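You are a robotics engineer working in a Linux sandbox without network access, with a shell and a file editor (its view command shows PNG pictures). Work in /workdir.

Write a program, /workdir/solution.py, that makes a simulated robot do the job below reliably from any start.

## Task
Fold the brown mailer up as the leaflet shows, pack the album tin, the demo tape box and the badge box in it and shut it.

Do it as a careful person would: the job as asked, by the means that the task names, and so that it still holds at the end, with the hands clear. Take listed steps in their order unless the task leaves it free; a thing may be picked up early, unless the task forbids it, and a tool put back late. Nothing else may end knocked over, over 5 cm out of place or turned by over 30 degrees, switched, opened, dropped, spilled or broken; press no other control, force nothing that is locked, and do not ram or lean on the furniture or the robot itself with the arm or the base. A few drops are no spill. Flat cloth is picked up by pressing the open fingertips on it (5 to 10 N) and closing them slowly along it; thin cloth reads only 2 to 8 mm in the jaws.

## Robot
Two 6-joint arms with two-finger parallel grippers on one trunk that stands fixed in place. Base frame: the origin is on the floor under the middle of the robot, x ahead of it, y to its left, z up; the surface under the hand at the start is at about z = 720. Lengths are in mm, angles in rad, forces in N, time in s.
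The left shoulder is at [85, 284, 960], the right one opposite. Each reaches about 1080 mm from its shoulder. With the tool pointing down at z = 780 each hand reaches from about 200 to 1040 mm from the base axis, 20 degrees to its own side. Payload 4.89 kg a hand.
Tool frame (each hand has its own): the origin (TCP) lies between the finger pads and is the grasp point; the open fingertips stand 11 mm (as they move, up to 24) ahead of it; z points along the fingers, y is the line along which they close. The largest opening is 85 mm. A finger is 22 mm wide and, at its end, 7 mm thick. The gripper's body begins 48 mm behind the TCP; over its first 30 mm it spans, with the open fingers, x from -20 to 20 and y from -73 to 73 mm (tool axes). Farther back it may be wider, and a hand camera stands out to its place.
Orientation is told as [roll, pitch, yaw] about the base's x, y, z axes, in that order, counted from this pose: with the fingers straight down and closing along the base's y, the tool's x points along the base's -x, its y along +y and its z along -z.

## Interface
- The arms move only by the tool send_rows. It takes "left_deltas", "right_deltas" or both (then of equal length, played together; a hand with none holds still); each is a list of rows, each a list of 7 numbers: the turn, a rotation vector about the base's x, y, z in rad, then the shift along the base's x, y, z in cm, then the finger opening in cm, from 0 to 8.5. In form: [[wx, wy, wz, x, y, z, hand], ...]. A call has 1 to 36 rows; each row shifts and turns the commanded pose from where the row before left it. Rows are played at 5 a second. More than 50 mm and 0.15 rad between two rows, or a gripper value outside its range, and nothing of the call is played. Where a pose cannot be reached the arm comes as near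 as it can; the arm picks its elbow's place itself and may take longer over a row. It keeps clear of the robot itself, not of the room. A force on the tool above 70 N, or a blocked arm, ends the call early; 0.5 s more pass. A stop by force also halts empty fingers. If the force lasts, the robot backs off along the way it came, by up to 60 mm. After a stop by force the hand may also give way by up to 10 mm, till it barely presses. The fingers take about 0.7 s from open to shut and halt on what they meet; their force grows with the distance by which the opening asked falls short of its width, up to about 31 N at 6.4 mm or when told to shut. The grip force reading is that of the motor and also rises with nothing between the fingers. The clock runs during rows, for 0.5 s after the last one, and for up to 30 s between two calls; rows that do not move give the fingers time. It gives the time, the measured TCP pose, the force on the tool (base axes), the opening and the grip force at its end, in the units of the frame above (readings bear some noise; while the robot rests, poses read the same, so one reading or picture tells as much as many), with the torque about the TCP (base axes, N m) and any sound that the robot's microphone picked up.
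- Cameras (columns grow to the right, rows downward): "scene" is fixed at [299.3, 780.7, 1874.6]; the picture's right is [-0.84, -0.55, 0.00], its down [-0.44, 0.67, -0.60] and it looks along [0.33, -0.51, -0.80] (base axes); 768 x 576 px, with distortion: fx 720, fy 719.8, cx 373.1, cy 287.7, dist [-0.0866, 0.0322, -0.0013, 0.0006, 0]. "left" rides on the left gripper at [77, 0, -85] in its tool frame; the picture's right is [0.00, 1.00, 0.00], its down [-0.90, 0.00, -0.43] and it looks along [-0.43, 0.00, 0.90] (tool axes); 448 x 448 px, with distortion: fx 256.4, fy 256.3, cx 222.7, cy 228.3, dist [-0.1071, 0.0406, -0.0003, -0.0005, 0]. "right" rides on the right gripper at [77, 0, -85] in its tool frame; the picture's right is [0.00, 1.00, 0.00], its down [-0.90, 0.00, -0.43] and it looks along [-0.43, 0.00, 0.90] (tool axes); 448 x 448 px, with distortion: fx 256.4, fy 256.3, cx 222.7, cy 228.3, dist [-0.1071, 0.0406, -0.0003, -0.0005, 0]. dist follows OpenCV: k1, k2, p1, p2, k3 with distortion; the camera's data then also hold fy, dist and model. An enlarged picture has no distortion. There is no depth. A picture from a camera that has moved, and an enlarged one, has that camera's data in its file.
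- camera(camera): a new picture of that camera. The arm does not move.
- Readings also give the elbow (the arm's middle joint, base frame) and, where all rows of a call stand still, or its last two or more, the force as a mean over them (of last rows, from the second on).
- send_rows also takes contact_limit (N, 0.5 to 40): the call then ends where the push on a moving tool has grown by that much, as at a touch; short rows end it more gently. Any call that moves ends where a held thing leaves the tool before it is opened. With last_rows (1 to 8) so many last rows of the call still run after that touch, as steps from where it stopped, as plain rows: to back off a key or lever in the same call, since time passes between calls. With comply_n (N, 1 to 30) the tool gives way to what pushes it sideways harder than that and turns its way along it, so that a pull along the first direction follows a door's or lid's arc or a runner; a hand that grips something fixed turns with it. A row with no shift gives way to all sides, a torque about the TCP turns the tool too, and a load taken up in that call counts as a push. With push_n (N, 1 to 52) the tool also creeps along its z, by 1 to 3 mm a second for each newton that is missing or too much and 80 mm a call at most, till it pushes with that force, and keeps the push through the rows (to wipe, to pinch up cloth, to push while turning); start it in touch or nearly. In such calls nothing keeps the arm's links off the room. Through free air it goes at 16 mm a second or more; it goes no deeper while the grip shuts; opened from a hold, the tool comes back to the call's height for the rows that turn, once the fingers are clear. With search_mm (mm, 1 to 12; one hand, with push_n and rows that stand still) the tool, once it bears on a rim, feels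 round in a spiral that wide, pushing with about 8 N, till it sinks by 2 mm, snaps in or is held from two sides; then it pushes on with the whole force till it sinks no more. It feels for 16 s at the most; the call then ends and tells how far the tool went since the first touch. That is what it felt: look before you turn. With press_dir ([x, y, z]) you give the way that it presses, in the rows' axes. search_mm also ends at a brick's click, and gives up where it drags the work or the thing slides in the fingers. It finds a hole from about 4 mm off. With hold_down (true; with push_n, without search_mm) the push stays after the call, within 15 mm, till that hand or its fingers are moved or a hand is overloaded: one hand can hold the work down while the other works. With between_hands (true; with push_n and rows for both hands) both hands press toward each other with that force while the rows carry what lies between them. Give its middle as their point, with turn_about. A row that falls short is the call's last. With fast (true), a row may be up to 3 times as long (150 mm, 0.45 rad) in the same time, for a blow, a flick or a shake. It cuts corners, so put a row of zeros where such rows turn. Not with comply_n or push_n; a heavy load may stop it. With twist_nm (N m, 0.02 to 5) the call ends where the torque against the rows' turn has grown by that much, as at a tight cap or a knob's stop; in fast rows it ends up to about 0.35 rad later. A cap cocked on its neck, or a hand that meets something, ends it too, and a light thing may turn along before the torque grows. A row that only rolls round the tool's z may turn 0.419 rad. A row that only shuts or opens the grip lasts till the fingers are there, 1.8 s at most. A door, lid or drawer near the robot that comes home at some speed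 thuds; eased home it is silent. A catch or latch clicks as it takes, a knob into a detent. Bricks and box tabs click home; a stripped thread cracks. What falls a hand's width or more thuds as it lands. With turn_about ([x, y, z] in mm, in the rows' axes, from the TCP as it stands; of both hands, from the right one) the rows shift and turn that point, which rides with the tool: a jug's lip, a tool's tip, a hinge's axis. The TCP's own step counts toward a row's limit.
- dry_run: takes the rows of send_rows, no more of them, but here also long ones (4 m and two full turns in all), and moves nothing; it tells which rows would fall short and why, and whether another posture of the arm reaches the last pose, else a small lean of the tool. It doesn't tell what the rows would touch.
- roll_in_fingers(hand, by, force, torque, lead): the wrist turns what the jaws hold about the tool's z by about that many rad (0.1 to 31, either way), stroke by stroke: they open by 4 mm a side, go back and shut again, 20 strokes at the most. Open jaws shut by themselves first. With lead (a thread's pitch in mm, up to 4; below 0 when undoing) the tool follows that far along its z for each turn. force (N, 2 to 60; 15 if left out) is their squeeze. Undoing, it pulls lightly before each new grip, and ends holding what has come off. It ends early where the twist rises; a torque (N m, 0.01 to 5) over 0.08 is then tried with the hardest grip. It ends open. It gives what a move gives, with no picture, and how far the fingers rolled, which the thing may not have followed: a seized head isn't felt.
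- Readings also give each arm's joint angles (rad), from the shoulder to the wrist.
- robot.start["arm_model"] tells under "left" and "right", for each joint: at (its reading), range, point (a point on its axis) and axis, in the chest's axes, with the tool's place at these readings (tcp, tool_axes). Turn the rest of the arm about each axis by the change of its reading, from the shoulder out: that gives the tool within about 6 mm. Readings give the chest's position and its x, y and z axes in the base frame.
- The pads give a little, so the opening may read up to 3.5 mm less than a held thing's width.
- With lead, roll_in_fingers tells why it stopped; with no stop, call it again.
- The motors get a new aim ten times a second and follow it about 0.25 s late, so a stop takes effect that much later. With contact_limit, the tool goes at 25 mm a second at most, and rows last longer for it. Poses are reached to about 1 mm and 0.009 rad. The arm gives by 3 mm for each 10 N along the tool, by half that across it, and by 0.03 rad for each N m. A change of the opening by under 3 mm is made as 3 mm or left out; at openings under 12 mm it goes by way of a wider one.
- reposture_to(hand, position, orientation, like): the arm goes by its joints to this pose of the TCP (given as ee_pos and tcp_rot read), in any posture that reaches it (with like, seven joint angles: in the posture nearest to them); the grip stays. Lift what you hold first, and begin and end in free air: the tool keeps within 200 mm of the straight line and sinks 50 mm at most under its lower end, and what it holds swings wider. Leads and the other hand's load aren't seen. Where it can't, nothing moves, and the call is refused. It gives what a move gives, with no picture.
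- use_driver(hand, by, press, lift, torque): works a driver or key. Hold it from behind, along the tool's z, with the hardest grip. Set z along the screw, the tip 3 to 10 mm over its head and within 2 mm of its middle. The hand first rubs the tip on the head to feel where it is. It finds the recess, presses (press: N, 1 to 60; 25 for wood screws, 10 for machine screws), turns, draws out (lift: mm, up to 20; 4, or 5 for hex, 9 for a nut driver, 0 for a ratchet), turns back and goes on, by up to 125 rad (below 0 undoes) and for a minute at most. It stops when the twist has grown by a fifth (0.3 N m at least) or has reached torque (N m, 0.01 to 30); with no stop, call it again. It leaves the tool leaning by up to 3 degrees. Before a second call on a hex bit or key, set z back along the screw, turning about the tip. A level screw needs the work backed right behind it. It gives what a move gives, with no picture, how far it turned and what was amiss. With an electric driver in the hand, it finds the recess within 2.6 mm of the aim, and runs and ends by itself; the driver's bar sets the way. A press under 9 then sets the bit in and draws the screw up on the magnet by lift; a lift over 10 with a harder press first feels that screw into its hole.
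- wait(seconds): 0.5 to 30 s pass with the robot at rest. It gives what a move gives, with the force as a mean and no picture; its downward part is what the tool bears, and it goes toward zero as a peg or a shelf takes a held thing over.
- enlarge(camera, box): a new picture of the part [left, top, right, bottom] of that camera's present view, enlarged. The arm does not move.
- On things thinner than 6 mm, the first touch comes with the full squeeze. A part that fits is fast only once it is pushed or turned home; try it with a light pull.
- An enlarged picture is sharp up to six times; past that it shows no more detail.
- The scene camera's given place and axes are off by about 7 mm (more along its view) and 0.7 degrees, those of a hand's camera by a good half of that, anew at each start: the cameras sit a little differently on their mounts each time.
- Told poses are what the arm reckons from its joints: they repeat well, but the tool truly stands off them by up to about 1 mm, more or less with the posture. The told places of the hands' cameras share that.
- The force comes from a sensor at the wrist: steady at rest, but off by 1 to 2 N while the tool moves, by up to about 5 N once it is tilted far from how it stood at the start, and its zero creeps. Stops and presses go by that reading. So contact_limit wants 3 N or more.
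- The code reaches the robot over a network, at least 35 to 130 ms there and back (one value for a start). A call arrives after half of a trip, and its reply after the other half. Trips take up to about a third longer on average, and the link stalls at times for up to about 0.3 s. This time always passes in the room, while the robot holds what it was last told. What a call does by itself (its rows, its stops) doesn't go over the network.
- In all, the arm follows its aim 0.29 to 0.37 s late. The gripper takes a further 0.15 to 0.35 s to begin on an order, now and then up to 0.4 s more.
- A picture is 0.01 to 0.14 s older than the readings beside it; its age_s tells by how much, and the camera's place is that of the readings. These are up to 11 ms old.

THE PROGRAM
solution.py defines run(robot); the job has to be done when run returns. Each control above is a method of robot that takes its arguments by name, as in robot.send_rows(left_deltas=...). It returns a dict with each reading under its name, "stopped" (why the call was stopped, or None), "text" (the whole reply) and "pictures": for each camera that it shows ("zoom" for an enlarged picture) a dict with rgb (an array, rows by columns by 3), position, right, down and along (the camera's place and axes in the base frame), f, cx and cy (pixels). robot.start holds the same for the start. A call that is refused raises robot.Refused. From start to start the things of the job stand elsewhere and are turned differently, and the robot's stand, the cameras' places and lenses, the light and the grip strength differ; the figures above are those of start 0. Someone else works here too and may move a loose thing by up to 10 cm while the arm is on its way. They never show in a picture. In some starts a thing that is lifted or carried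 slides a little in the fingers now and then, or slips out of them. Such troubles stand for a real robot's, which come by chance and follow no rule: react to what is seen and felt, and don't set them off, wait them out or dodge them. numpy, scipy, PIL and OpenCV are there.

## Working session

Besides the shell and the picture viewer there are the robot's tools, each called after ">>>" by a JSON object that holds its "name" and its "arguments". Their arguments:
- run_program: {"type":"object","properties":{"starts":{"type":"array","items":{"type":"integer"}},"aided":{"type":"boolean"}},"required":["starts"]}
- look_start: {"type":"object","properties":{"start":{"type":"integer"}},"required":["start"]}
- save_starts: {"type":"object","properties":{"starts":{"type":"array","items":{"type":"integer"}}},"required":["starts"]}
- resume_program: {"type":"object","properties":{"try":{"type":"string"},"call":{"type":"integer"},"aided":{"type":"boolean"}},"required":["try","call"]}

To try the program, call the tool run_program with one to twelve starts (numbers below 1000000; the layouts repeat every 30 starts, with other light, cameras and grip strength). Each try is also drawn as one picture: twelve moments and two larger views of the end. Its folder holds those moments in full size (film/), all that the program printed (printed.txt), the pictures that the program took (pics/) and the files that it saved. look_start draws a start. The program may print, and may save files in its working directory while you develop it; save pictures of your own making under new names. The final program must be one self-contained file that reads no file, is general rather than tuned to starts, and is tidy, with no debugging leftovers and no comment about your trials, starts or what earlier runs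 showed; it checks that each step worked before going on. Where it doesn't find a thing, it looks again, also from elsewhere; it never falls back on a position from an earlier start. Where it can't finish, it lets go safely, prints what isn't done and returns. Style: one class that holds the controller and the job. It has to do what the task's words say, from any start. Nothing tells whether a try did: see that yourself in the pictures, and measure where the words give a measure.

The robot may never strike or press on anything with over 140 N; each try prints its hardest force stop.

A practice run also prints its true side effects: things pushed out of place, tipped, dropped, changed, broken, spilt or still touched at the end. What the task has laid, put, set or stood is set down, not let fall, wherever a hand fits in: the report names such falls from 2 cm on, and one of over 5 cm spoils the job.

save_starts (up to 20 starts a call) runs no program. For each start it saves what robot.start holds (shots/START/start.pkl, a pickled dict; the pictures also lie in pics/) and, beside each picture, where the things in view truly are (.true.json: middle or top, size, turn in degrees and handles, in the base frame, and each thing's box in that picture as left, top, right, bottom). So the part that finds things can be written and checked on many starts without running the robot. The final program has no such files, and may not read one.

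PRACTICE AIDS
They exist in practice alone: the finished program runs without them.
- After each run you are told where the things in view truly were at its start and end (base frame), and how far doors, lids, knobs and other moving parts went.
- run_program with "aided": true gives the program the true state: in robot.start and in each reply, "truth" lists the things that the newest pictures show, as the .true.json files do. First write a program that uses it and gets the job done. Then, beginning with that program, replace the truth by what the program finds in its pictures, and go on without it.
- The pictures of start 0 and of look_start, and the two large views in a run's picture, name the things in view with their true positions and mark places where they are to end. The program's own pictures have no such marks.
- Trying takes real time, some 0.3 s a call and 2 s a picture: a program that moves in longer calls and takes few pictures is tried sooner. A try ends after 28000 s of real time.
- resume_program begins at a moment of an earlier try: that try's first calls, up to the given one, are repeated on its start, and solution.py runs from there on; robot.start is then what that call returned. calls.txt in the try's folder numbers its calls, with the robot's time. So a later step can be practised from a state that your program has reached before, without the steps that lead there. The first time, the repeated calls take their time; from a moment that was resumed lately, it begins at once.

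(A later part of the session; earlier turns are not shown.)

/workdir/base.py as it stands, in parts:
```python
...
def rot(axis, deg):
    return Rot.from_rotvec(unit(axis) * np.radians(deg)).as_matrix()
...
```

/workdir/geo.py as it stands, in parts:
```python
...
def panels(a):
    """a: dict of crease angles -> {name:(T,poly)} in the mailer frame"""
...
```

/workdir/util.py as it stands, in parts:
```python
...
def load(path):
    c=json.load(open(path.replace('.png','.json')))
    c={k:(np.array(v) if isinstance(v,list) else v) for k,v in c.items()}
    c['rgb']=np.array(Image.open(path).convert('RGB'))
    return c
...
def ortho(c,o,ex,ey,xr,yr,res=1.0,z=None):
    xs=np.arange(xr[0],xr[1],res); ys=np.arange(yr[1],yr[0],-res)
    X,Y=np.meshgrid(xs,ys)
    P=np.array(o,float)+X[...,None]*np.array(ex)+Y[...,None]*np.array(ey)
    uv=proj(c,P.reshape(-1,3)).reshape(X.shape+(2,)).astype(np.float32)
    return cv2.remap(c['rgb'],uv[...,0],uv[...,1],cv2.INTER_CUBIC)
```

```bash
cd /workdir && cat geo.py && cat t1.py && cat exp.py && cat mk.sh last.sh util.py mont.py
```

```text
import numpy as np, cv2, pickle
from scipy.spatial.transform import Rotation as Rot
from base import rot, frame, unit, R0
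AM = pickle.load(open('shots/0/start.pkl','rb'))['arm_model']
def H(R=np.eye(3), p=(0,0,0)):
    T=np.eye(4); T[:3,:3]=R; T[:3,3]=p; return T
def hinge(p, ax, deg):
    R=rot(ax,deg); p=np.array(p,float); return H(R,p-R@p)
EAR=[(90,2.5),(142,2.5),(147,7),(147,53),(122,66.5),(90,69)]
WING=[(82.2,2),(92,3),(103,6.5),(113,13),(123,22),(135,35),(145.8,52),(145.8,90),(82.2,114)]
def panels(a):
    """a: dict of crease angles -> {name:(T,poly)} in the mailer frame"""
    g=lambda k:a.get(k,0); I=np.eye(4); o={}
    rect=lambda x0,x1,y0,y1:[(x0,y0),(x1,y0),(x1,y1),(x0,y1)]
    o['base']=(I,rect(-93.2,93.2,-61.3,61.3))
    F=hinge([0,-61.3,1.5],[-1,0,0],g('F')); B=hinge([0,61.3,1.5],[1,0,0],g('B'))
    o['F']=(F,rect(-90,90,-132.7,-61.3)); o['B']=(B,rect(-90,90,61.3,133.6))
    L=B@hinge([0,133.6,1.5],[1,0,0],g('lid')); o['lid']=(L,rect(-82.2,82.2,133.6,254))
    o['tk']=(L@hinge([0,254,1.5],[1,0,0],g('tk')),[(-77,254),(77,254),(77,300),(71,315),(56,321),(-56,321),(-71,315),(-77,300)])
    for s,n in ((-1,'l'),(1,'r')):
        ax=[0,-s,0]; N=n.upper()
        o[n+'fe']=(F@hinge([90*s,0,1.5],ax,g(n+'fe')),[(s*x,-61.3-y) for x,y in EAR])
        o[n+'be']=(B@hinge([90*s,0,1.5],ax,g(n+'be')),[(s*x,61.3+y) for x,y in EAR])
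        o[n+'w']=(L@hinge([82.2*s,0,1.5],ax,g(n+'w')),[(s*x,133.6+y) for x,y in WING])
        O=hinge([93.2*s,0,1.5],ax,g(N+'o')); o[N+'o']=(O,rect(93.2*s,166.4*s,-62,62))
        T=O@hinge([166.4*s,0,1.5],ax,g(N+'t')); o[N+'t']=(T,rect(166.4*s,172.7*s,-58,58))
        o[N+'i']=(T@hinge([172.7*s,0,1.5],ax,g(N+'i')),[(172.7*s,-58),(245*s,-55.5),(245*s,55.5),(172.7*s,58)])
    return o
_c={}
def cloud(n,poly):
    if n not in _c:
        P=np.array(poly,np.float32); lo,hi=P.min(0),P.max(0)
        pts=[(x,y) for x in np.arange(lo[0],hi[0],5) for y in np.arange(lo[1],hi[1],5) if cv2.pointPolygonTest(P,(float(x),float(y)),False)>=0]
        for p,q in zip(P,np.roll(P,-1,0)):
            pts+=list(np.linspace(p,q,int(np.linalg.norm(q-p)/2)+2))
        _c[n]=np.c_[np.array(pts),np.full(len(pts),1.5),np.ones(len(pts))]
    return _c[n]
def tip(w): return 24.2-(57-np.sqrt(57**2-(w/2-5.5)**2))
def bx(x0,x1,y0,y1,z0,z1): return (H(p=[(x0+x1)/2,(y0+y1)/2,(z0+z1)/2]),np.abs([(x1-x0)/2,(y1-y0)/2,(z1-z0)/2]))
def link(a,b,r,hx):
    d=np.array([0,b[0]-a[0],b[1]-a[1]]); return (H(frame(d,np.cross(d,[1,0,0])),[0,(a[0]+b[0])/2,(a[1]+b[1])/2]),np.array([hx,r,np.linalg.norm(d)/2+r*.7]))
def grip(w):
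    t=tip(w); h=w/2; o={}
    for s,n in ((1,'+'),(-1,'-')):
        o['pad'+n]=bx(-11,11,s*h,s*(h+7),t-37.5,t); o['back'+n]=bx(-8,8,s*(h+7),s*(h+11),t-37,t-6)
        o['knu'+n]=bx(-14,14,s*(h+2),s*(h+27),t-50,t-37.5)
        e=(s*np.interp(w,[0,40,85],[53,58,60]),np.interp(w,[0,40,85],[-62,-73,-85]))
        o['cpl'+n]=link((s*(h+22),t-45),e,7,14); o['inn'+n]=link((s*(h+9),t-43),(s*12.7,-78),6.5,19.5)
    o['palm']=bx(-20,20,-28,28,-80,-45)
    for k in range(3): o[f'body{k}']=(H(rot([0,0,1],30*k),[0,0,-140]),np.array([27.5,27.5,62]))
    o['body']=bx(-38,38,-15,15,-200,-80); o['bodyy']=bx(-15,15,-38,38,-200,-80)
    o['blk']=bx(-50,-30,-12,12,-122,-70); o['cam']=bx(60,98,-15,15,-112,-78); o['stalk']=bx(30,70,-6,6,-125,-100)
    return o
def boxdist(T,hs,P):
    q=np.abs((P[:,:3]-T[:3,3])@T[:3,:3])-hs
    return (np.linalg.norm(np.maximum(q,0),axis=1)+np.minimum(q.max(1),0)).min()
CORN=np.array([[x,y,z] for x in(-1,1) for y in(-1,1) for z in(-1,1)])
def corners(T,hs): return (CORN*hs)@T[:3,:3].T+T[:3,3]
def clear(p,R,w,ang,Tm=np.eye(4),lim=8):
    """clearance of the gripper (pose in the table frame) to each panel"""
    G={k:(H(R,p)@T,hs) for k,(T,hs) in grip(w).items()}; out={}
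    for n,(T,poly) in panels(ang).items():
        P=cloud(n,poly)@(Tm@T).T
        d,k=min((boxdist(Tb,hs,P)-1.5,k) for k,(Tb,hs) in G.items())
        if d<lim: out[n]=(round(float(d),1),k)
    d,k=min((corners(*v)[:,2].min(),k) for k,v in G.items())
    if d<lim: out['table']=(round(float(d),1),k)
    return out
def gripgap(a,b):
    Ga=[(H(a[1],a[0])@T,hs) for T,hs in grip(a[2]).values()]
    g=np.array([[x,y,z] for x in(-1,0,1) for y in(-1,0,1) for z in(-1,-.5,0,.5,1)])
    P=np.vstack([(g*hs)@(H(b[1],b[0])@T)[:3,:3].T+(H(b[1],b[0])@T)[:3,3] for T,hs in grip(b[2]).values()])
    return min(boxdist(T,hs,P) for T,hs in Ga)
def fk(h,q):
    m=AM[h]; T=np.eye(4); pts=[]; ax=[]
    for i in (0,1,3,4,5,6):
        p=np.array(m['point'][i])+[0,0,960]; a=np.array(m['axis'][i])
        pts.append((T@np.r_[p,1])[:3]); ax.append(T[:3,:3]@a)
        T=T@hinge(p,a,np.degrees(q[len(pts)-1]-m['at'][i]))
    return T@H(np.array(m['tool_axes']).T,np.array(m['tcp'])+[0,0,960]),np.array(pts),np.array(ax)
def q0(h): return np.array([AM[h]['at'][i] for i in (0,1,3,4,5,6)])
def ik(h,p,R,q=None):
    q=q0(h) if q is None else q.copy(); rg=np.array([AM[h]['range'][i] for i in (0,1,3,4,5,6)])
    for it in range(60):
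        T,pts,ax=fk(h,q); e=np.r_[(p-T[:3,3])/300,Rot.from_matrix(R@T[:3,:3].T).as_rotvec()]
        if np.linalg.norm(e)<1e-3: break
        J=np.r_[np.cross(ax,T[:3,3]-pts).T/300,ax.T]
        d=np.linalg.solve(J.T@J+1e-3*np.eye(6),J.T@e); q=np.clip(q+d*min(1,.4/np.abs(d).max()),rg[:,0],rg[:,1])
    return q,np.linalg.norm(e)*300
def caps(h,q):
    T,pts,ax=fk(h,q); z=T[:3,2]; w2=T[:3,3]-242*z; n=ax[1]*(1 if h=='left' else -1)
    return [(pts[2],pts[3],45),(pts[3]+n*30,pts[4],48),(pts[4]-unit(w2-pts[4])*45,w2+unit(w2-pts[4])*0,46),(w2-z*50,T[:3,3]-120*z,44)]
def armgap(ql,qr):
    o=1e9; t=np.linspace(0,1,12)[:,None]
    for a,b,r in caps('left',ql):
        for c,d,s in caps('right',qr):
            o=min(o,np.linalg.norm((a+(b-a)*t)[:,None]-(c+(d-c)*t)[None],axis=2).min()-r-s)
    return o
def draw(ang,hands,Tm=np.eye(4),view=(-60,25),size=420,scale=0.85,at=(0,20,80)):
    az,el=np.radians(view); d=np.array([np.cos(az)*np.cos(el),np.sin(az)*np.cos(el),np.sin(el)])
    r=unit(np.cross([0,0,1],d)); u=np.cross(d,r); V=np.array([r,-u,d])
    img=np.full((size,size,3),255,np.uint8); zb=np.full((size,size),-1e9); Y,X=np.mgrid[:size,:size]
    def face(P,col):
        q=(P-at)@V.T*scale; q[:,:2]+=size/2; n=np.cross(q[1]-q[0],q[2]-q[0])
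        if np.linalg.norm(n)<1e-6: return
        n=unit(n); m=np.zeros((size,size),np.uint8); I=np.round(q[:,:2]).astype(np.int32); cv2.fillPoly(m,[I],1); cv2.polylines(m,[I],True,2)
        ys,xs=np.nonzero(m)
        z=np.clip(q[0,2]-(n[0]*(xs-q[0,0])+n[1]*(ys-q[0,1]))/(n[2] if abs(n[2])>1e-3 else 1e-3),q[:,2].min(),q[:,2].max())
        k=z>zb[ys,xs]; ys,xs=ys[k],xs[k]; zb[ys,xs]=z[k]
        img[ys,xs]=(np.array(col)*(.55+.45*abs(n[2]))*np.where(m[ys,xs]==2,.5,1)[:,None]).astype(np.uint8)
    for n,(T,poly) in panels(ang).items():
        face((np.c_[np.array(poly),np.full(len(poly),1.5),np.ones(len(poly))]@(Tm@T).T)[:,:3],(235,185,110))
    for (p,R,w),col in zip(hands,((120,160,255),(130,230,130))):
        for T,hs in grip(w).values():
            C=corners(H(R,p)@T,hs)
            for f in ((0,1,3,2),(4,5,7,6),(0,1,5,4),(2,3,7,6),(0,2,6,4),(1,3,7,5)): face(C[list(f)],col)
    return img
from geo import *
from PIL import Image
import time
M=rot([0,0,1],-90); o=np.array([680,200,720.])
def chk(tag,h,p,R,w,ang,Tm=np.eye(4),q=None):
    q,e=ik(h,o+M@p,M@R,q); print(tag,h,'q',np.round(q,2),'err %.0f'%e,clear(p,R,w,ang,Tm)); return q
ims=[]
# S1
Rl=frame([0,-np.sin(.26),-np.cos(.26)],[1,0,0]); pl=np.array([0,32,3.])-Rl[:,2]*11+[0,0,3]
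Rr=frame([0,np.sin(.7),-np.cos(.7)],[-1,0,0])
def pt(a,rho=58):
    t=np.radians(a); u=np.array([0,-np.cos(t),np.sin(t)]); n=np.array([0,-np.sin(t),-np.cos(t)])
    return np.array([45,-61.3,1.5])+rho*u+1.5*n+Rr[:,0]*11-Rr[:,2]*24
for a in (0,60,100,145):
    ql=chk(a,'left',pl,Rl,85,{'F':a}); qr=chk(a,'right',pt(a),Rr,0,{'F':a}); print(gripgap((pl,Rl,85),(pt(a),Rr,0)),armgap(ql,qr))
ims.append(draw({'F':145},[(pl,Rl,85),(pt(145),Rr,0)],view=(-20,20)))
# S2/S3
Tm=hinge([147,0,0],[0,1,0],25)
def onpanel(ang,n,xy,zdir,ydir,Tm):
    T=Tm@panels(ang)[n][0]; return (T@[xy[0],xy[1],1.5,1])[:3],T[:3,:3]@frame(zdir,ydir)
for B,lid in ((0,0),(50,-15),(100,-30),(145,-50)):
    ang={'F':70,'B':B,'lid':lid,'Ro':16}
    pr,Rr=onpanel(ang,'F',(50,-118),[-.4,.9,0],[0,0,-1],Tm)
    pl,Rl=onpanel(ang,'lw',(-128,210),[1,-.1,0],[0,0,1],Tm)
    print(Rr[:,0],Rl[:,0])
    ql=chk(B,'left',pl,Rl,3,ang,Tm,ql if B else None); qr=chk(B,'right',pr,Rr,3,ang,Tm); print(gripgap((pl,Rl,3),(pr,Rr,3)),armgap(ql,qr))
    if B in (0,145): ims.append(draw(ang,[(pl,Rl,3),(pr,Rr,3)],Tm,view=(-130,25),scale=.7))
Image.fromarray(np.hstack(ims)).save('tmp/m.png')
def run(robot):
    b = Dev(robot)
    Rr = b.T([-0.6,0.3,-0.7],[-0.8,0,0.6])
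    tipr = b.W([40,30,3])
    Rt = b.T([0,np.sin(.7),-np.cos(.7)],[-1,0,0])
    def pt(a,rho=58):
        t=np.radians(a); u=np.array([0,-np.cos(t),np.sin(t)]); n=np.array([0,-np.sin(t),-np.cos(t)])
        c=b.W(np.array([-35,-61.3,1.5])+rho*u+1.5*n)
        return c+Rt[:,0]*11-Rt[:,2]*24
    p0=pt(-5)-b.M[:,1]*30
    b.rows({'left':b.path('left',[(p0+[0,0,80],Rt,0),(p0,Rt,0)]),'right':b.path('right',[(tipr-Rr[:,2]*24+[0,0,100],Rr,0),(tipr-Rr[:,2]*24+[0,0,8],Rr,0)])})
    r=b.rows({'right':[(b.p['right'],Rr,0)]*6}, push_n=20, press_dir=[0,0,-1], hold_down=True); b.log('hold')
    b.go('left',pt(-2,62),v=10); b.log('under','l')
    prev=0
    for A,w in ((25,0),(50,0),(75,0),(95,0),(120,0),(120,0),(120,15),(142,0),(142,10)):
        b.rows({'left':[(pt(a),Rt,0) for a in list(np.arange(prev,A,12))+[A,A,A]]}); 
        if w: b.note(robot.wait(seconds=w))
        b.log(f'at{A}','l')
        if "F=" not in open('log.txt').readlines()[-1]: return
        prev=max(-2,0.5*A-18)
        b.rows({'left':[(pt(a),Rt,0) for a in list(np.arange(A,prev,-20))+[prev]]}); b.log('   rest','')
    b.shot()
cat base.py exp.py > solution.py
d=$(ls -d runs/* | sort | tail -1); echo $d; cat $d/log.txt; ls $d/pics | grep png | tr '\n' ' '
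import numpy as np, json, cv2
from PIL import Image
def load(path):
    c=json.load(open(path.replace('.png','.json')))
    c={k:(np.array(v) if isinstance(v,list) else v) for k,v in c.items()}
    c['rgb']=np.array(Image.open(path).convert('RGB'))
    return c
def K(c): return np.array([[c['f'],0,c['cx']],[0,c.get('fy',c['f']),c['cy']],[0,0,1.]])
def D(c): return np.array(c.get('dist',[0,0,0,0,0]),float)
def Rm(c): return np.array([c['right'],c['down'],c['along']],float)
def back(c,uv,z=720):
    uv=np.array(uv,float).reshape(-1,1,2)
    n=cv2.undistortPoints(uv,K(c),D(c)).reshape(-1,2)
    d=np.c_[n,np.ones(len(n))]@Rm(c)
    p=np.array(c['position'],float)
    return p+d*((z-p[2])/d[:,2])[:,None]
def proj(c,P):
    q=(np.array(P,float).reshape(-1,3)-np.array(c['position']))@Rm(c).T
    x,y=q[:,0]/q[:,2],q[:,1]/q[:,2]
    k1,k2,p1,p2,k3=D(c)
    r2=x*x+y*y; g=1+k1*r2+k2*r2*r2+k3*r2**3
    xd=x*g+2*p1*x*y+p2*(r2+2*x*x); yd=y*g+p1*(r2+2*y*y)+2*p2*x*y
    return np.c_[c['f']*xd+c['cx'],c.get('fy',c['f'])*yd+c['cy']]
def ortho(c,o,ex,ey,xr,yr,res=1.0,z=None):
    xs=np.arange(xr[0],xr[1],res); ys=np.arange(yr[1],yr[0],-res)
    X,Y=np.meshgrid(xs,ys)
    P=np.array(o,float)+X[...,None]*np.array(ex)+Y[...,None]*np.array(ey)
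    uv=proj(c,P.reshape(-1,3)).reshape(X.shape+(2,)).astype(np.float32)
    return cv2.remap(c['rgb'],uv[...,0],uv[...,1],cv2.INTER_CUBIC)
import sys,glob
from PIL import Image, ImageDraw
# usage: mont.py [run|last] pattern cols width [first:last]
d=sorted(glob.glob('runs/*'))[-1] if sys.argv[1]=='last' else sorted(glob.glob('runs/*'+sys.argv[1]+'*'))[-1]
f=sorted(x for x in glob.glob(d+'/'+sys.argv[2]) if not x.endswith('json') and '/000_' not in x)
if len(sys.argv)>5:
    s=sys.argv[5]
    f=f[slice(*[int(x) if x else None for x in s.split(':')])] if ':' in s else [f[int(x)] for x in s.split(',')]
n=int(sys.argv[3]); w=int(sys.argv[4])
ims=[Image.open(x).convert('RGB') for x in f]
h=max(int(w*i.height/i.width) for i in ims)
W=Image.new('RGB',(n*w,h*((len(f)+n-1)//n)))
for k,(i,x) in enumerate(zip(ims,f)):
    i=i.resize((w,int(w*i.height/i.width)),Image.LANCZOS); ImageDraw.Draw(i).text((3,3),x.split('/')[-1],fill=(0,255,0)); W.paste(i,((k%n)*w,(k//n)*h))
W.save('tmp/m.png')
```

View /workdir/start0/pics/000_scene.png

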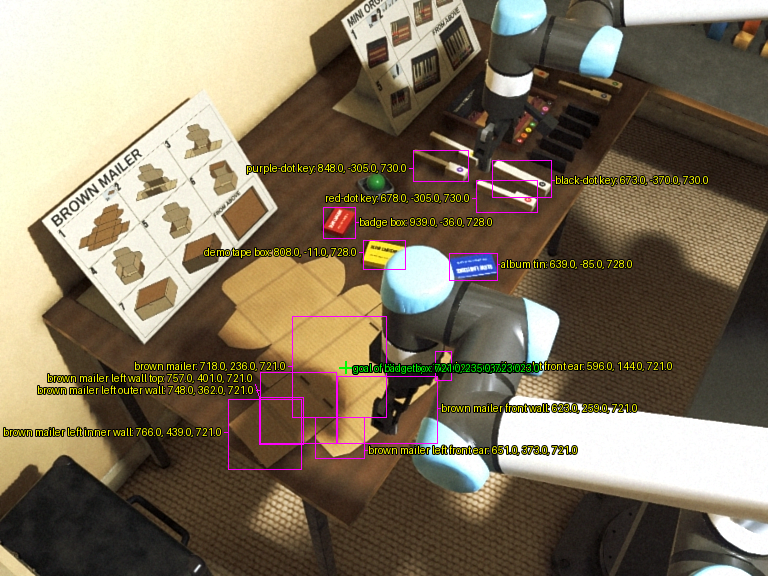

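```bash
cd /workdir && ls shots/0 shots/0/pics && python3 - <<'E'
import json,glob
t=json.load(open(glob.glob('shots/0/pics/*scene.true.json')[0]))
print(type(t)); 
L=t if isinstance(t,list) else t.get('things',t)
for x in L: print({k:v for k,v in x.items() if k not in('box',)})
E
```

```text
shots/0:
pics
start.pkl

shots/0/pics:
000_left.json
000_left.png
000_left.true.json
000_right.json
000_right.png
000_right.true.json
000_scene.json
000_scene.png
000_scene.true.json
<class 'dict'>
{'name': 'brown mailer', 'centre': [718.0, 236.0, 721.0], 'size': [186.0, 123.0, 3.0], 'yaw': -103.0, 'tilt': 0, 'foot_top_z': [720.0, 723.0]}
{'name': 'album tin', 'centre': [639.0, -85.0, 728.0], 'size': [89.0, 53.0, 16.0], 'yaw': 43.0, 'tilt': 0, 'foot_top_z': [720.0, 736.0]}
{'name': 'brown mailer inside', 'top': [721.0, 235.0, 723.0], 'size': [142.0, 96.0], 'yaw': -103.0}
{'name': 'demo tape box', 'centre': [808.0, -11.0, 728.0], 'size': [75.0, 56.0, 16.0], 'yaw': -162.0, 'tilt': 0, 'foot_top_z': [720.0, 736.0]}
{'name': 'badge box', 'centre': [939.0, -36.0, 728.0], 'size': [66.0, 46.0, 16.0], 'yaw': -79.0, 'tilt': 0, 'foot_top_z': [720.0, 736.0]}
{'name': 'brown mailer left front ear', 'centre': [651.0, 373.0, 721.0], 'handles': [[660.0, 393.0, 721.0]], 'moves': 'turns', 'axis': [0.97, -0.23, 0.0], 'pivot': [642.0, 346.0, 721.0], 'now': -0.0, 'shut_open': [90.0, 0.0]}
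{'name': 'red-dot key', 'centre': [678.0, -305.0, 730.0], 'size': [22.0, 135.0, 21.0], 'yaw': -87.0, 'tilt': 0, 'foot_top_z': [720.0, 741.0]}
{'name': 'brown mailer front wall', 'centre': [623.0, 259.0, 721.0], 'moves': 'turns', 'axis': [0.23, 0.97, 0.0], 'pivot': [658.0, 250.0, 721.0], 'now': 0.0, 'shut_open': [90.0, 0.0]}
{'name': 'brown mailer right inner wall', 'centre': [669.0, 33.0, 721.0], 'handles': [[662.0, 5.0, 721.0]], 'moves': 'turns', 'axis': [-0.97, 0.23, 0.0], 'pivot': [677.0, 68.0, 721.0], 'now': 0.0, 'shut_open': [90.0, 0.0]}
{'name': 'black-dot key', 'centre': [673.0, -370.0, 730.0], 'size': [23.0, 135.0, 21.0], 'yaw': -92.0, 'tilt': 0, 'foot_top_z': [720.0, 741.0]}
{'name': 'brown mailer right wall top', 'centre': [678.0, 71.0, 721.0], 'moves': 'turns', 'axis': [-0.97, 0.23, 0.0], 'pivot': [679.0, 74.0, 721.0], 'now': 0.0, 'shut_open': [90.0, 0.0]}
{'name': 'brown mailer left outer wall', 'centre': [748.0, 362.0, 721.0], 'moves': 'turns', 'axis': [0.97, -0.23, 0.0], 'pivot': [739.0, 327.0, 721.0], 'now': 0.0, 'shut_open': [90.0, 0.0]}
{'name': 'purple-dot key', 'centre': [848.0, -305.0, 730.0], 'size': [22.0, 135.0, 21.0], 'yaw': -88.0, 'tilt': 0, 'foot_top_z': [720.0, 741.0]}
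{'name': 'brown mailer right front ear', 'centre': [596.0, 144.0, 721.0], 'handles': [[595.0, 122.0, 721.0]], 'moves': 'turns', 'axis': [-0.97, 0.23, 0.0], 'pivot': [601.0, 171.0, 721.0], 'now': -0.0, 'shut_open': [90.0, 0.0]}
{'name': 'brown mailer left wall top', 'centre': [757.0, 401.0, 721.0], 'moves': 'turns', 'axis': [0.97, -0.23, 0.0], 'pivot': [756.0, 398.0, 721.0], 'now': 0.0, 'shut_open': [90.0, 0.0]}
{'name': 'brown mailer left inner wall', 'centre': [766.0, 439.0, 721.0], 'handles': [[773.0, 467.0, 721.0]], 'moves': 'turns', 'axis': [0.97, -0.23, 0.0], 'pivot': [758.0, 404.0, 721.0], 'now': 0.0, 'shut_open': [90.0, 0.0]}
```

```bash
cd /workdir && cat > lay.py <<'E'
from util import *
from geo import panels, rot
import glob
ims=[]
for s in range(20):
    c=load(f'shots/{s}/pics/000_scene.png')
    im=ortho(c,[0,0,720],[0,-1,0],[1,0,0],(-650,400),(480,1130),res=3.0)
    t=json.load(open(f'shots/{s}/pics/000_scene.true.json'))
    L=t if isinstance(t,list) else t.get('things',t)
    px=lambda P:np.c_[(-P[:,1]+650)/3,(1130-P[:,0])/3].astype(np.int32)
    for x in L:
        if x['name']=='brown mailer':
            M=rot([0,0,1],x['yaw'])
            for n,(T,poly) in panels({}).items():
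                P=np.c_[np.array(poly),np.zeros(len(poly))]@M.T+x['centre']; cv2.polylines(im,[px(P)],True,(0,255,0))
        elif 'size' in x and 'centre' in x:
            M=rot([0,0,1],x['yaw']); a,b=x['size'][0]/2,x['size'][1]/2
            P=np.array([[a,b,0],[a,-b,0],[-a,-b,0],[-a,b,0]])@M.T+x['centre']; cv2.polylines(im,[px(P)],True,(255,0,255))
    cv2.line(im,(int(650/3),0),(int(650/3),10),(255,255,255))
    cv2.putText(im,str(s),(4,16),0,.6,(255,0,0),2)
    ims.append(im)
Image.fromarray(np.vstack([np.hstack(ims[i:i+4]) for i in range(0,20,4)])).save('tmp/m.png')
E
python3 lay.py
```

```text
(no output)
```

View /workdir/tmp/m.png

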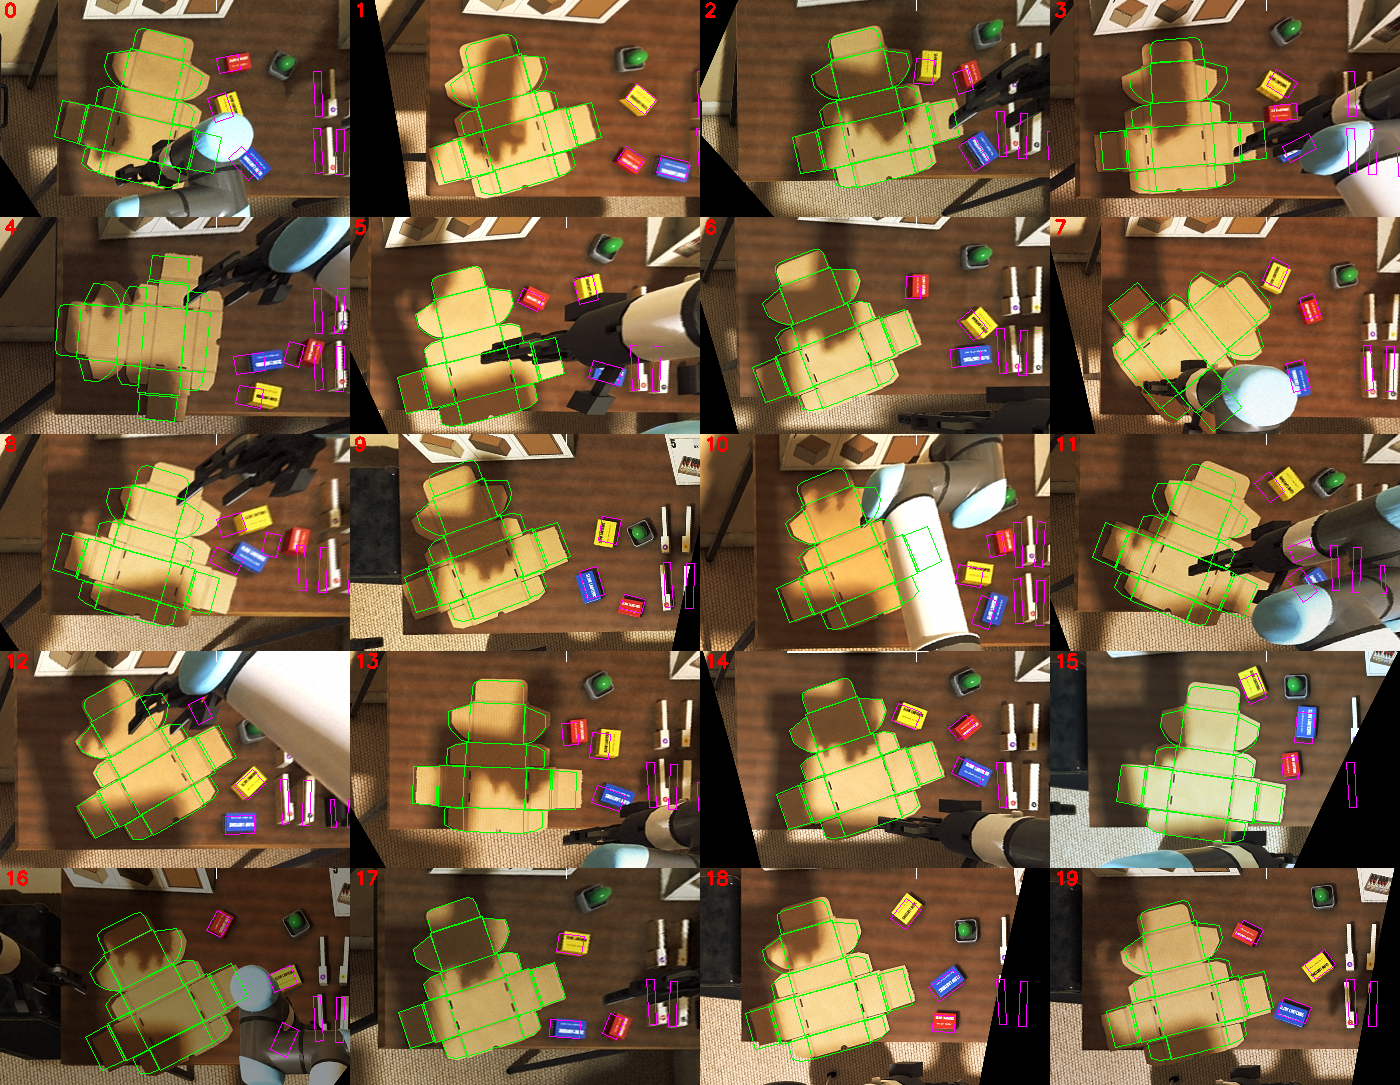

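```bash
cd /workdir && python3 - <<'E'
import json,glob
for s in range(20):
    t=json.load(open(f'shots/{s}/pics/000_scene.true.json')); L=t if isinstance(t,list) else t.get('things',t)
    print(s,[(x['name'][:9],x['centre'],x['yaw'],x['size']) for x in L if x['name'] in('brown mailer','album tin','demo tape box','badge box')])
E
ls runs; cat runs/*010*/calls.txt | head -8
```

```text
0 [('brown mai', [718.0, 236.0, 721.0], -103.0, [186.0, 123.0, 3.0]), ('album tin', [639.0, -85.0, 728.0], 43.0, [89.0, 53.0, 16.0]), ('demo tape', [808.0, -11.0, 728.0], -162.0, [75.0, 56.0, 16.0]), ('badge box', [939.0, -36.0, 728.0], -79.0, [66.0, 46.0, 16.0])]
1 [('brown mai', [702.0, 146.0, 721.0], -74.0, [186.0, 123.0, 3.0]), ('album tin', [628.0, -320.0, 728.0], 76.0, [89.0, 53.0, 16.0]), ('demo tape', [833.0, -222.0, 728.0], 51.0, [75.0, 56.0, 16.0]), ('badge box', [653.0, -194.0, 728.0], 57.0, [66.0, 46.0, 16.0])]
2 [('brown mai', [718.0, 122.0, 721.0], -77.0, [186.0, 123.0, 3.0]), ('album tin', [668.0, -172.0, 728.0], 34.0, [89.0, 53.0, 16.0]), ('demo tape', [915.0, -23.0, 728.0], 175.0, [75.0, 56.0, 16.0]), ('badge box', [886.0, -139.0, 728.0], 17.0, [66.0, 46.0, 16.0])]
3 [('brown mai', [693.0, 250.0, 721.0], -86.0, [186.0, 123.0, 3.0]), ('album tin', [687.0, -98.0, 728.0], 117.0, [89.0, 53.0, 16.0]), ('demo tape', [878.0, -47.0, 728.0], -122.0, [75.0, 56.0, 16.0]), ('badge box', [793.0, -59.0, 728.0], -85.0, [66.0, 46.0, 16.0])]
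4 [('brown mai', [765.0, 160.0, 721.0], -5.0, [186.0, 123.0, 3.0]), ('album tin', [691.0, -99.0, 728.0], 98.0, [89.0, 53.0, 16.0]), ('demo tape', [591.0, -99.0, 728.0], 79.0, [75.0, 56.0, 16.0]), ('badge box', [718.0, -232.0, 728.0], -16.0, [66.0, 46.0, 16.0])]
5 [('brown mai', [655.0, 257.0, 721.0], -76.0, [186.0, 123.0, 3.0]), ('album tin', [661.0, -116.0, 728.0], -106.0, [89.0, 53.0, 16.0]), ('demo tape', [912.0, -58.0, 728.0], 14.0, [75.0, 56.0, 16.0]), ('badge box', [881.0, 108.0, 728.0], 65.0, [66.0, 46.0, 16.0])]
6 [('brown mai', [713.0, 245.0, 721.0], -69.0, [186.0, 123.0, 3.0]), ('album tin', [710.0, -147.0, 728.0], 95.0, [89.0, 53.0, 16.0]), ('demo tape', [806.0, -167.0, 728.0], 41.0, [75.0, 56.0, 16.0]), ('badge box', [918.0, 10.0, 728.0], 178.0, [66.0, 46.0, 16.0])]
7 [('brown mai', [710.0, 274.0, 721.0], -140.0, [186.0, 123.0, 3.0]), ('album tin', [654.0, -95.0, 728.0], 14.0, [89.0, 53.0, 16.0]), ('demo tape', [962.0, -28.0, 728.0], -23.0, [75.0, 56.0, 16.0]), ('badge box', [862.0, -130.0, 728.0], 20.0, [66.0, 46.0, 16.0])]
8 [('brown mai', [710.0, 242.0, 721.0], -106.0, [186.0, 123.0, 3.0]), ('album tin', [749.0, -30.0, 728.0], -119.0, [89.0, 53.0, 16.0]), ('demo tape', [858.0, -44.0, 728.0], -73.0, [75.0, 56.0, 16.0]), ('badge box', [797.0, -165.0, 728.0], -12.0, [66.0, 46.0, 16.0])]
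9 [('brown mai', [730.0, 238.0, 721.0], -70.0, [186.0, 123.0, 3.0]), ('album tin', [683.0, -76.0, 728.0], -163.0, [89.0, 53.0, 16.0]), ('demo tape', [841.0, -129.0, 728.0], -11.0, [75.0, 56.0, 16.0]), ('badge box', [620.0, -199.0, 728.0], -103.0, [66.0, 46.0, 16.0])]
10 [('brown mai', [708.0, 174.0, 721.0], -68.0, [186.0, 123.0, 3.0]), ('album tin', [595.0, -204.0, 728.0], -19.0, [89.0, 53.0, 16.0]), ('demo tape', [703.0, -158.0, 728.0], -100.0, [75.0, 56.0, 16.0]), ('badge box', [796.0, -238.0, 728.0], -170.0, [66.0, 46.0, 16.0])]
11 [('brown mai', [720.0, 276.0, 721.0], -112.0, [186.0, 123.0, 3.0]), ('album tin', [677.0, -106.0, 728.0], 36.0, [89.0, 53.0, 16.0]), ('demo tape', [970.0, -9.0, 728.0], 39.0, [75.0, 56.0, 16.0]), ('badge box', [779.0, -105.0, 728.0], 111.0, [66.0, 46.0, 16.0])]
12 [('brown mai', [737.0, 179.0, 721.0], -60.0, [186.0, 123.0, 3.0]), ('album tin', [608.0, -70.0, 728.0], 91.0, [89.0, 53.0, 16.0]), ('demo tape', [728.0, -101.0, 728.0], -46.0, [75.0, 56.0, 16.0]), ('badge box', [950.0, 49.0, 728.0], 26.0, [66.0, 46.0, 16.0])]
13 [('brown mai', [719.0, 216.0, 721.0], -92.0, [186.0, 123.0, 3.0]), ('album tin', [687.0, -126.0, 728.0], 71.0, [89.0, 53.0, 16.0]), ('demo tape', [845.0, -101.0, 728.0], -6.0, [75.0, 56.0, 16.0]), ('badge box', [880.0, -11.0, 728.0], -176.0, [66.0, 46.0, 16.0])]
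14 [('brown mai', [727.0, 172.0, 721.0], -71.0, [186.0, 123.0, 3.0]), ('album tin', [767.0, -156.0, 728.0], -115.0, [89.0, 53.0, 16.0]), ('demo tape', [934.0, 30.0, 728.0], -111.0, [75.0, 56.0, 16.0]), ('badge box', [900.0, -136.0, 728.0], 129.0, [66.0, 46.0, 16.0])]
15 [('brown mai', [698.0, 200.0, 721.0], -98.0, [186.0, 123.0, 3.0]), ('album tin', [899.0, -115.0, 728.0], 175.0, [89.0, 53.0, 16.0]), ('demo tape', [1016.0, 41.0, 728.0], -158.0, [75.0, 56.0, 16.0]), ('badge box', [777.0, -70.0, 728.0], -174.0, [66.0, 46.0, 16.0])]
16 [('brown mai', [683.0, 150.0, 721.0], -63.0, [186.0, 123.0, 3.0]), ('album tin', [614.0, -204.0, 728.0], 155.0, [89.0, 53.0, 16.0]), ('demo tape', [796.0, -197.0, 728.0], -67.0, [75.0, 56.0, 16.0]), ('badge box', [961.0, -6.0, 728.0], 151.0, [66.0, 46.0, 16.0])]
17 [('brown mai', [718.0, 253.0, 721.0], -72.0, [186.0, 123.0, 3.0]), ('album tin', [647.0, 5.0, 728.0], 86.0, [89.0, 53.0, 16.0]), ('demo tape', [901.0, -11.0, 728.0], -98.0, [75.0, 56.0, 16.0]), ('badge box', [654.0, -141.0, 728.0], 158.0, [66.0, 46.0, 16.0])]
18 [('brown mai', [707.0, 262.0, 721.0], -74.0, [186.0, 123.0, 3.0]), ('album tin', [778.0, -88.0, 728.0], 127.0, [89.0, 53.0, 16.0]), ('demo tape', [991.0, 32.0, 728.0], 142.0, [75.0, 56.0, 16.0]), ('badge box', [662.0, -81.0, 728.0], -93.0, [66.0, 46.0, 16.0])]
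19 [('brown mai', [706.0, 230.0, 721.0], -76.0, [186.0, 123.0, 3.0]), ('album tin', [702.0, -83.0, 728.0], -109.0, [89.0, 53.0, 16.0]), ('demo tape', [840.0, -161.0, 728.0], 126.0, [75.0, 56.0, 16.0]), ('badge box', [937.0, 50.0, 728.0], 64.0, [66.0, 46.0, 16.0])]
002_start0
003_start0
004_start0
005_start13
006_start13
007_start13
008_start13
009_start13
010_start5
1 3.1 s send_rows
2 5.0 s send_rows
3 6.3 s send_rows
4 8.2 s send_rows
5 9.6 s send_rows
6 12.7 s send_rows
7 14.4 s send_rows
8 16.9 s send_rows
```

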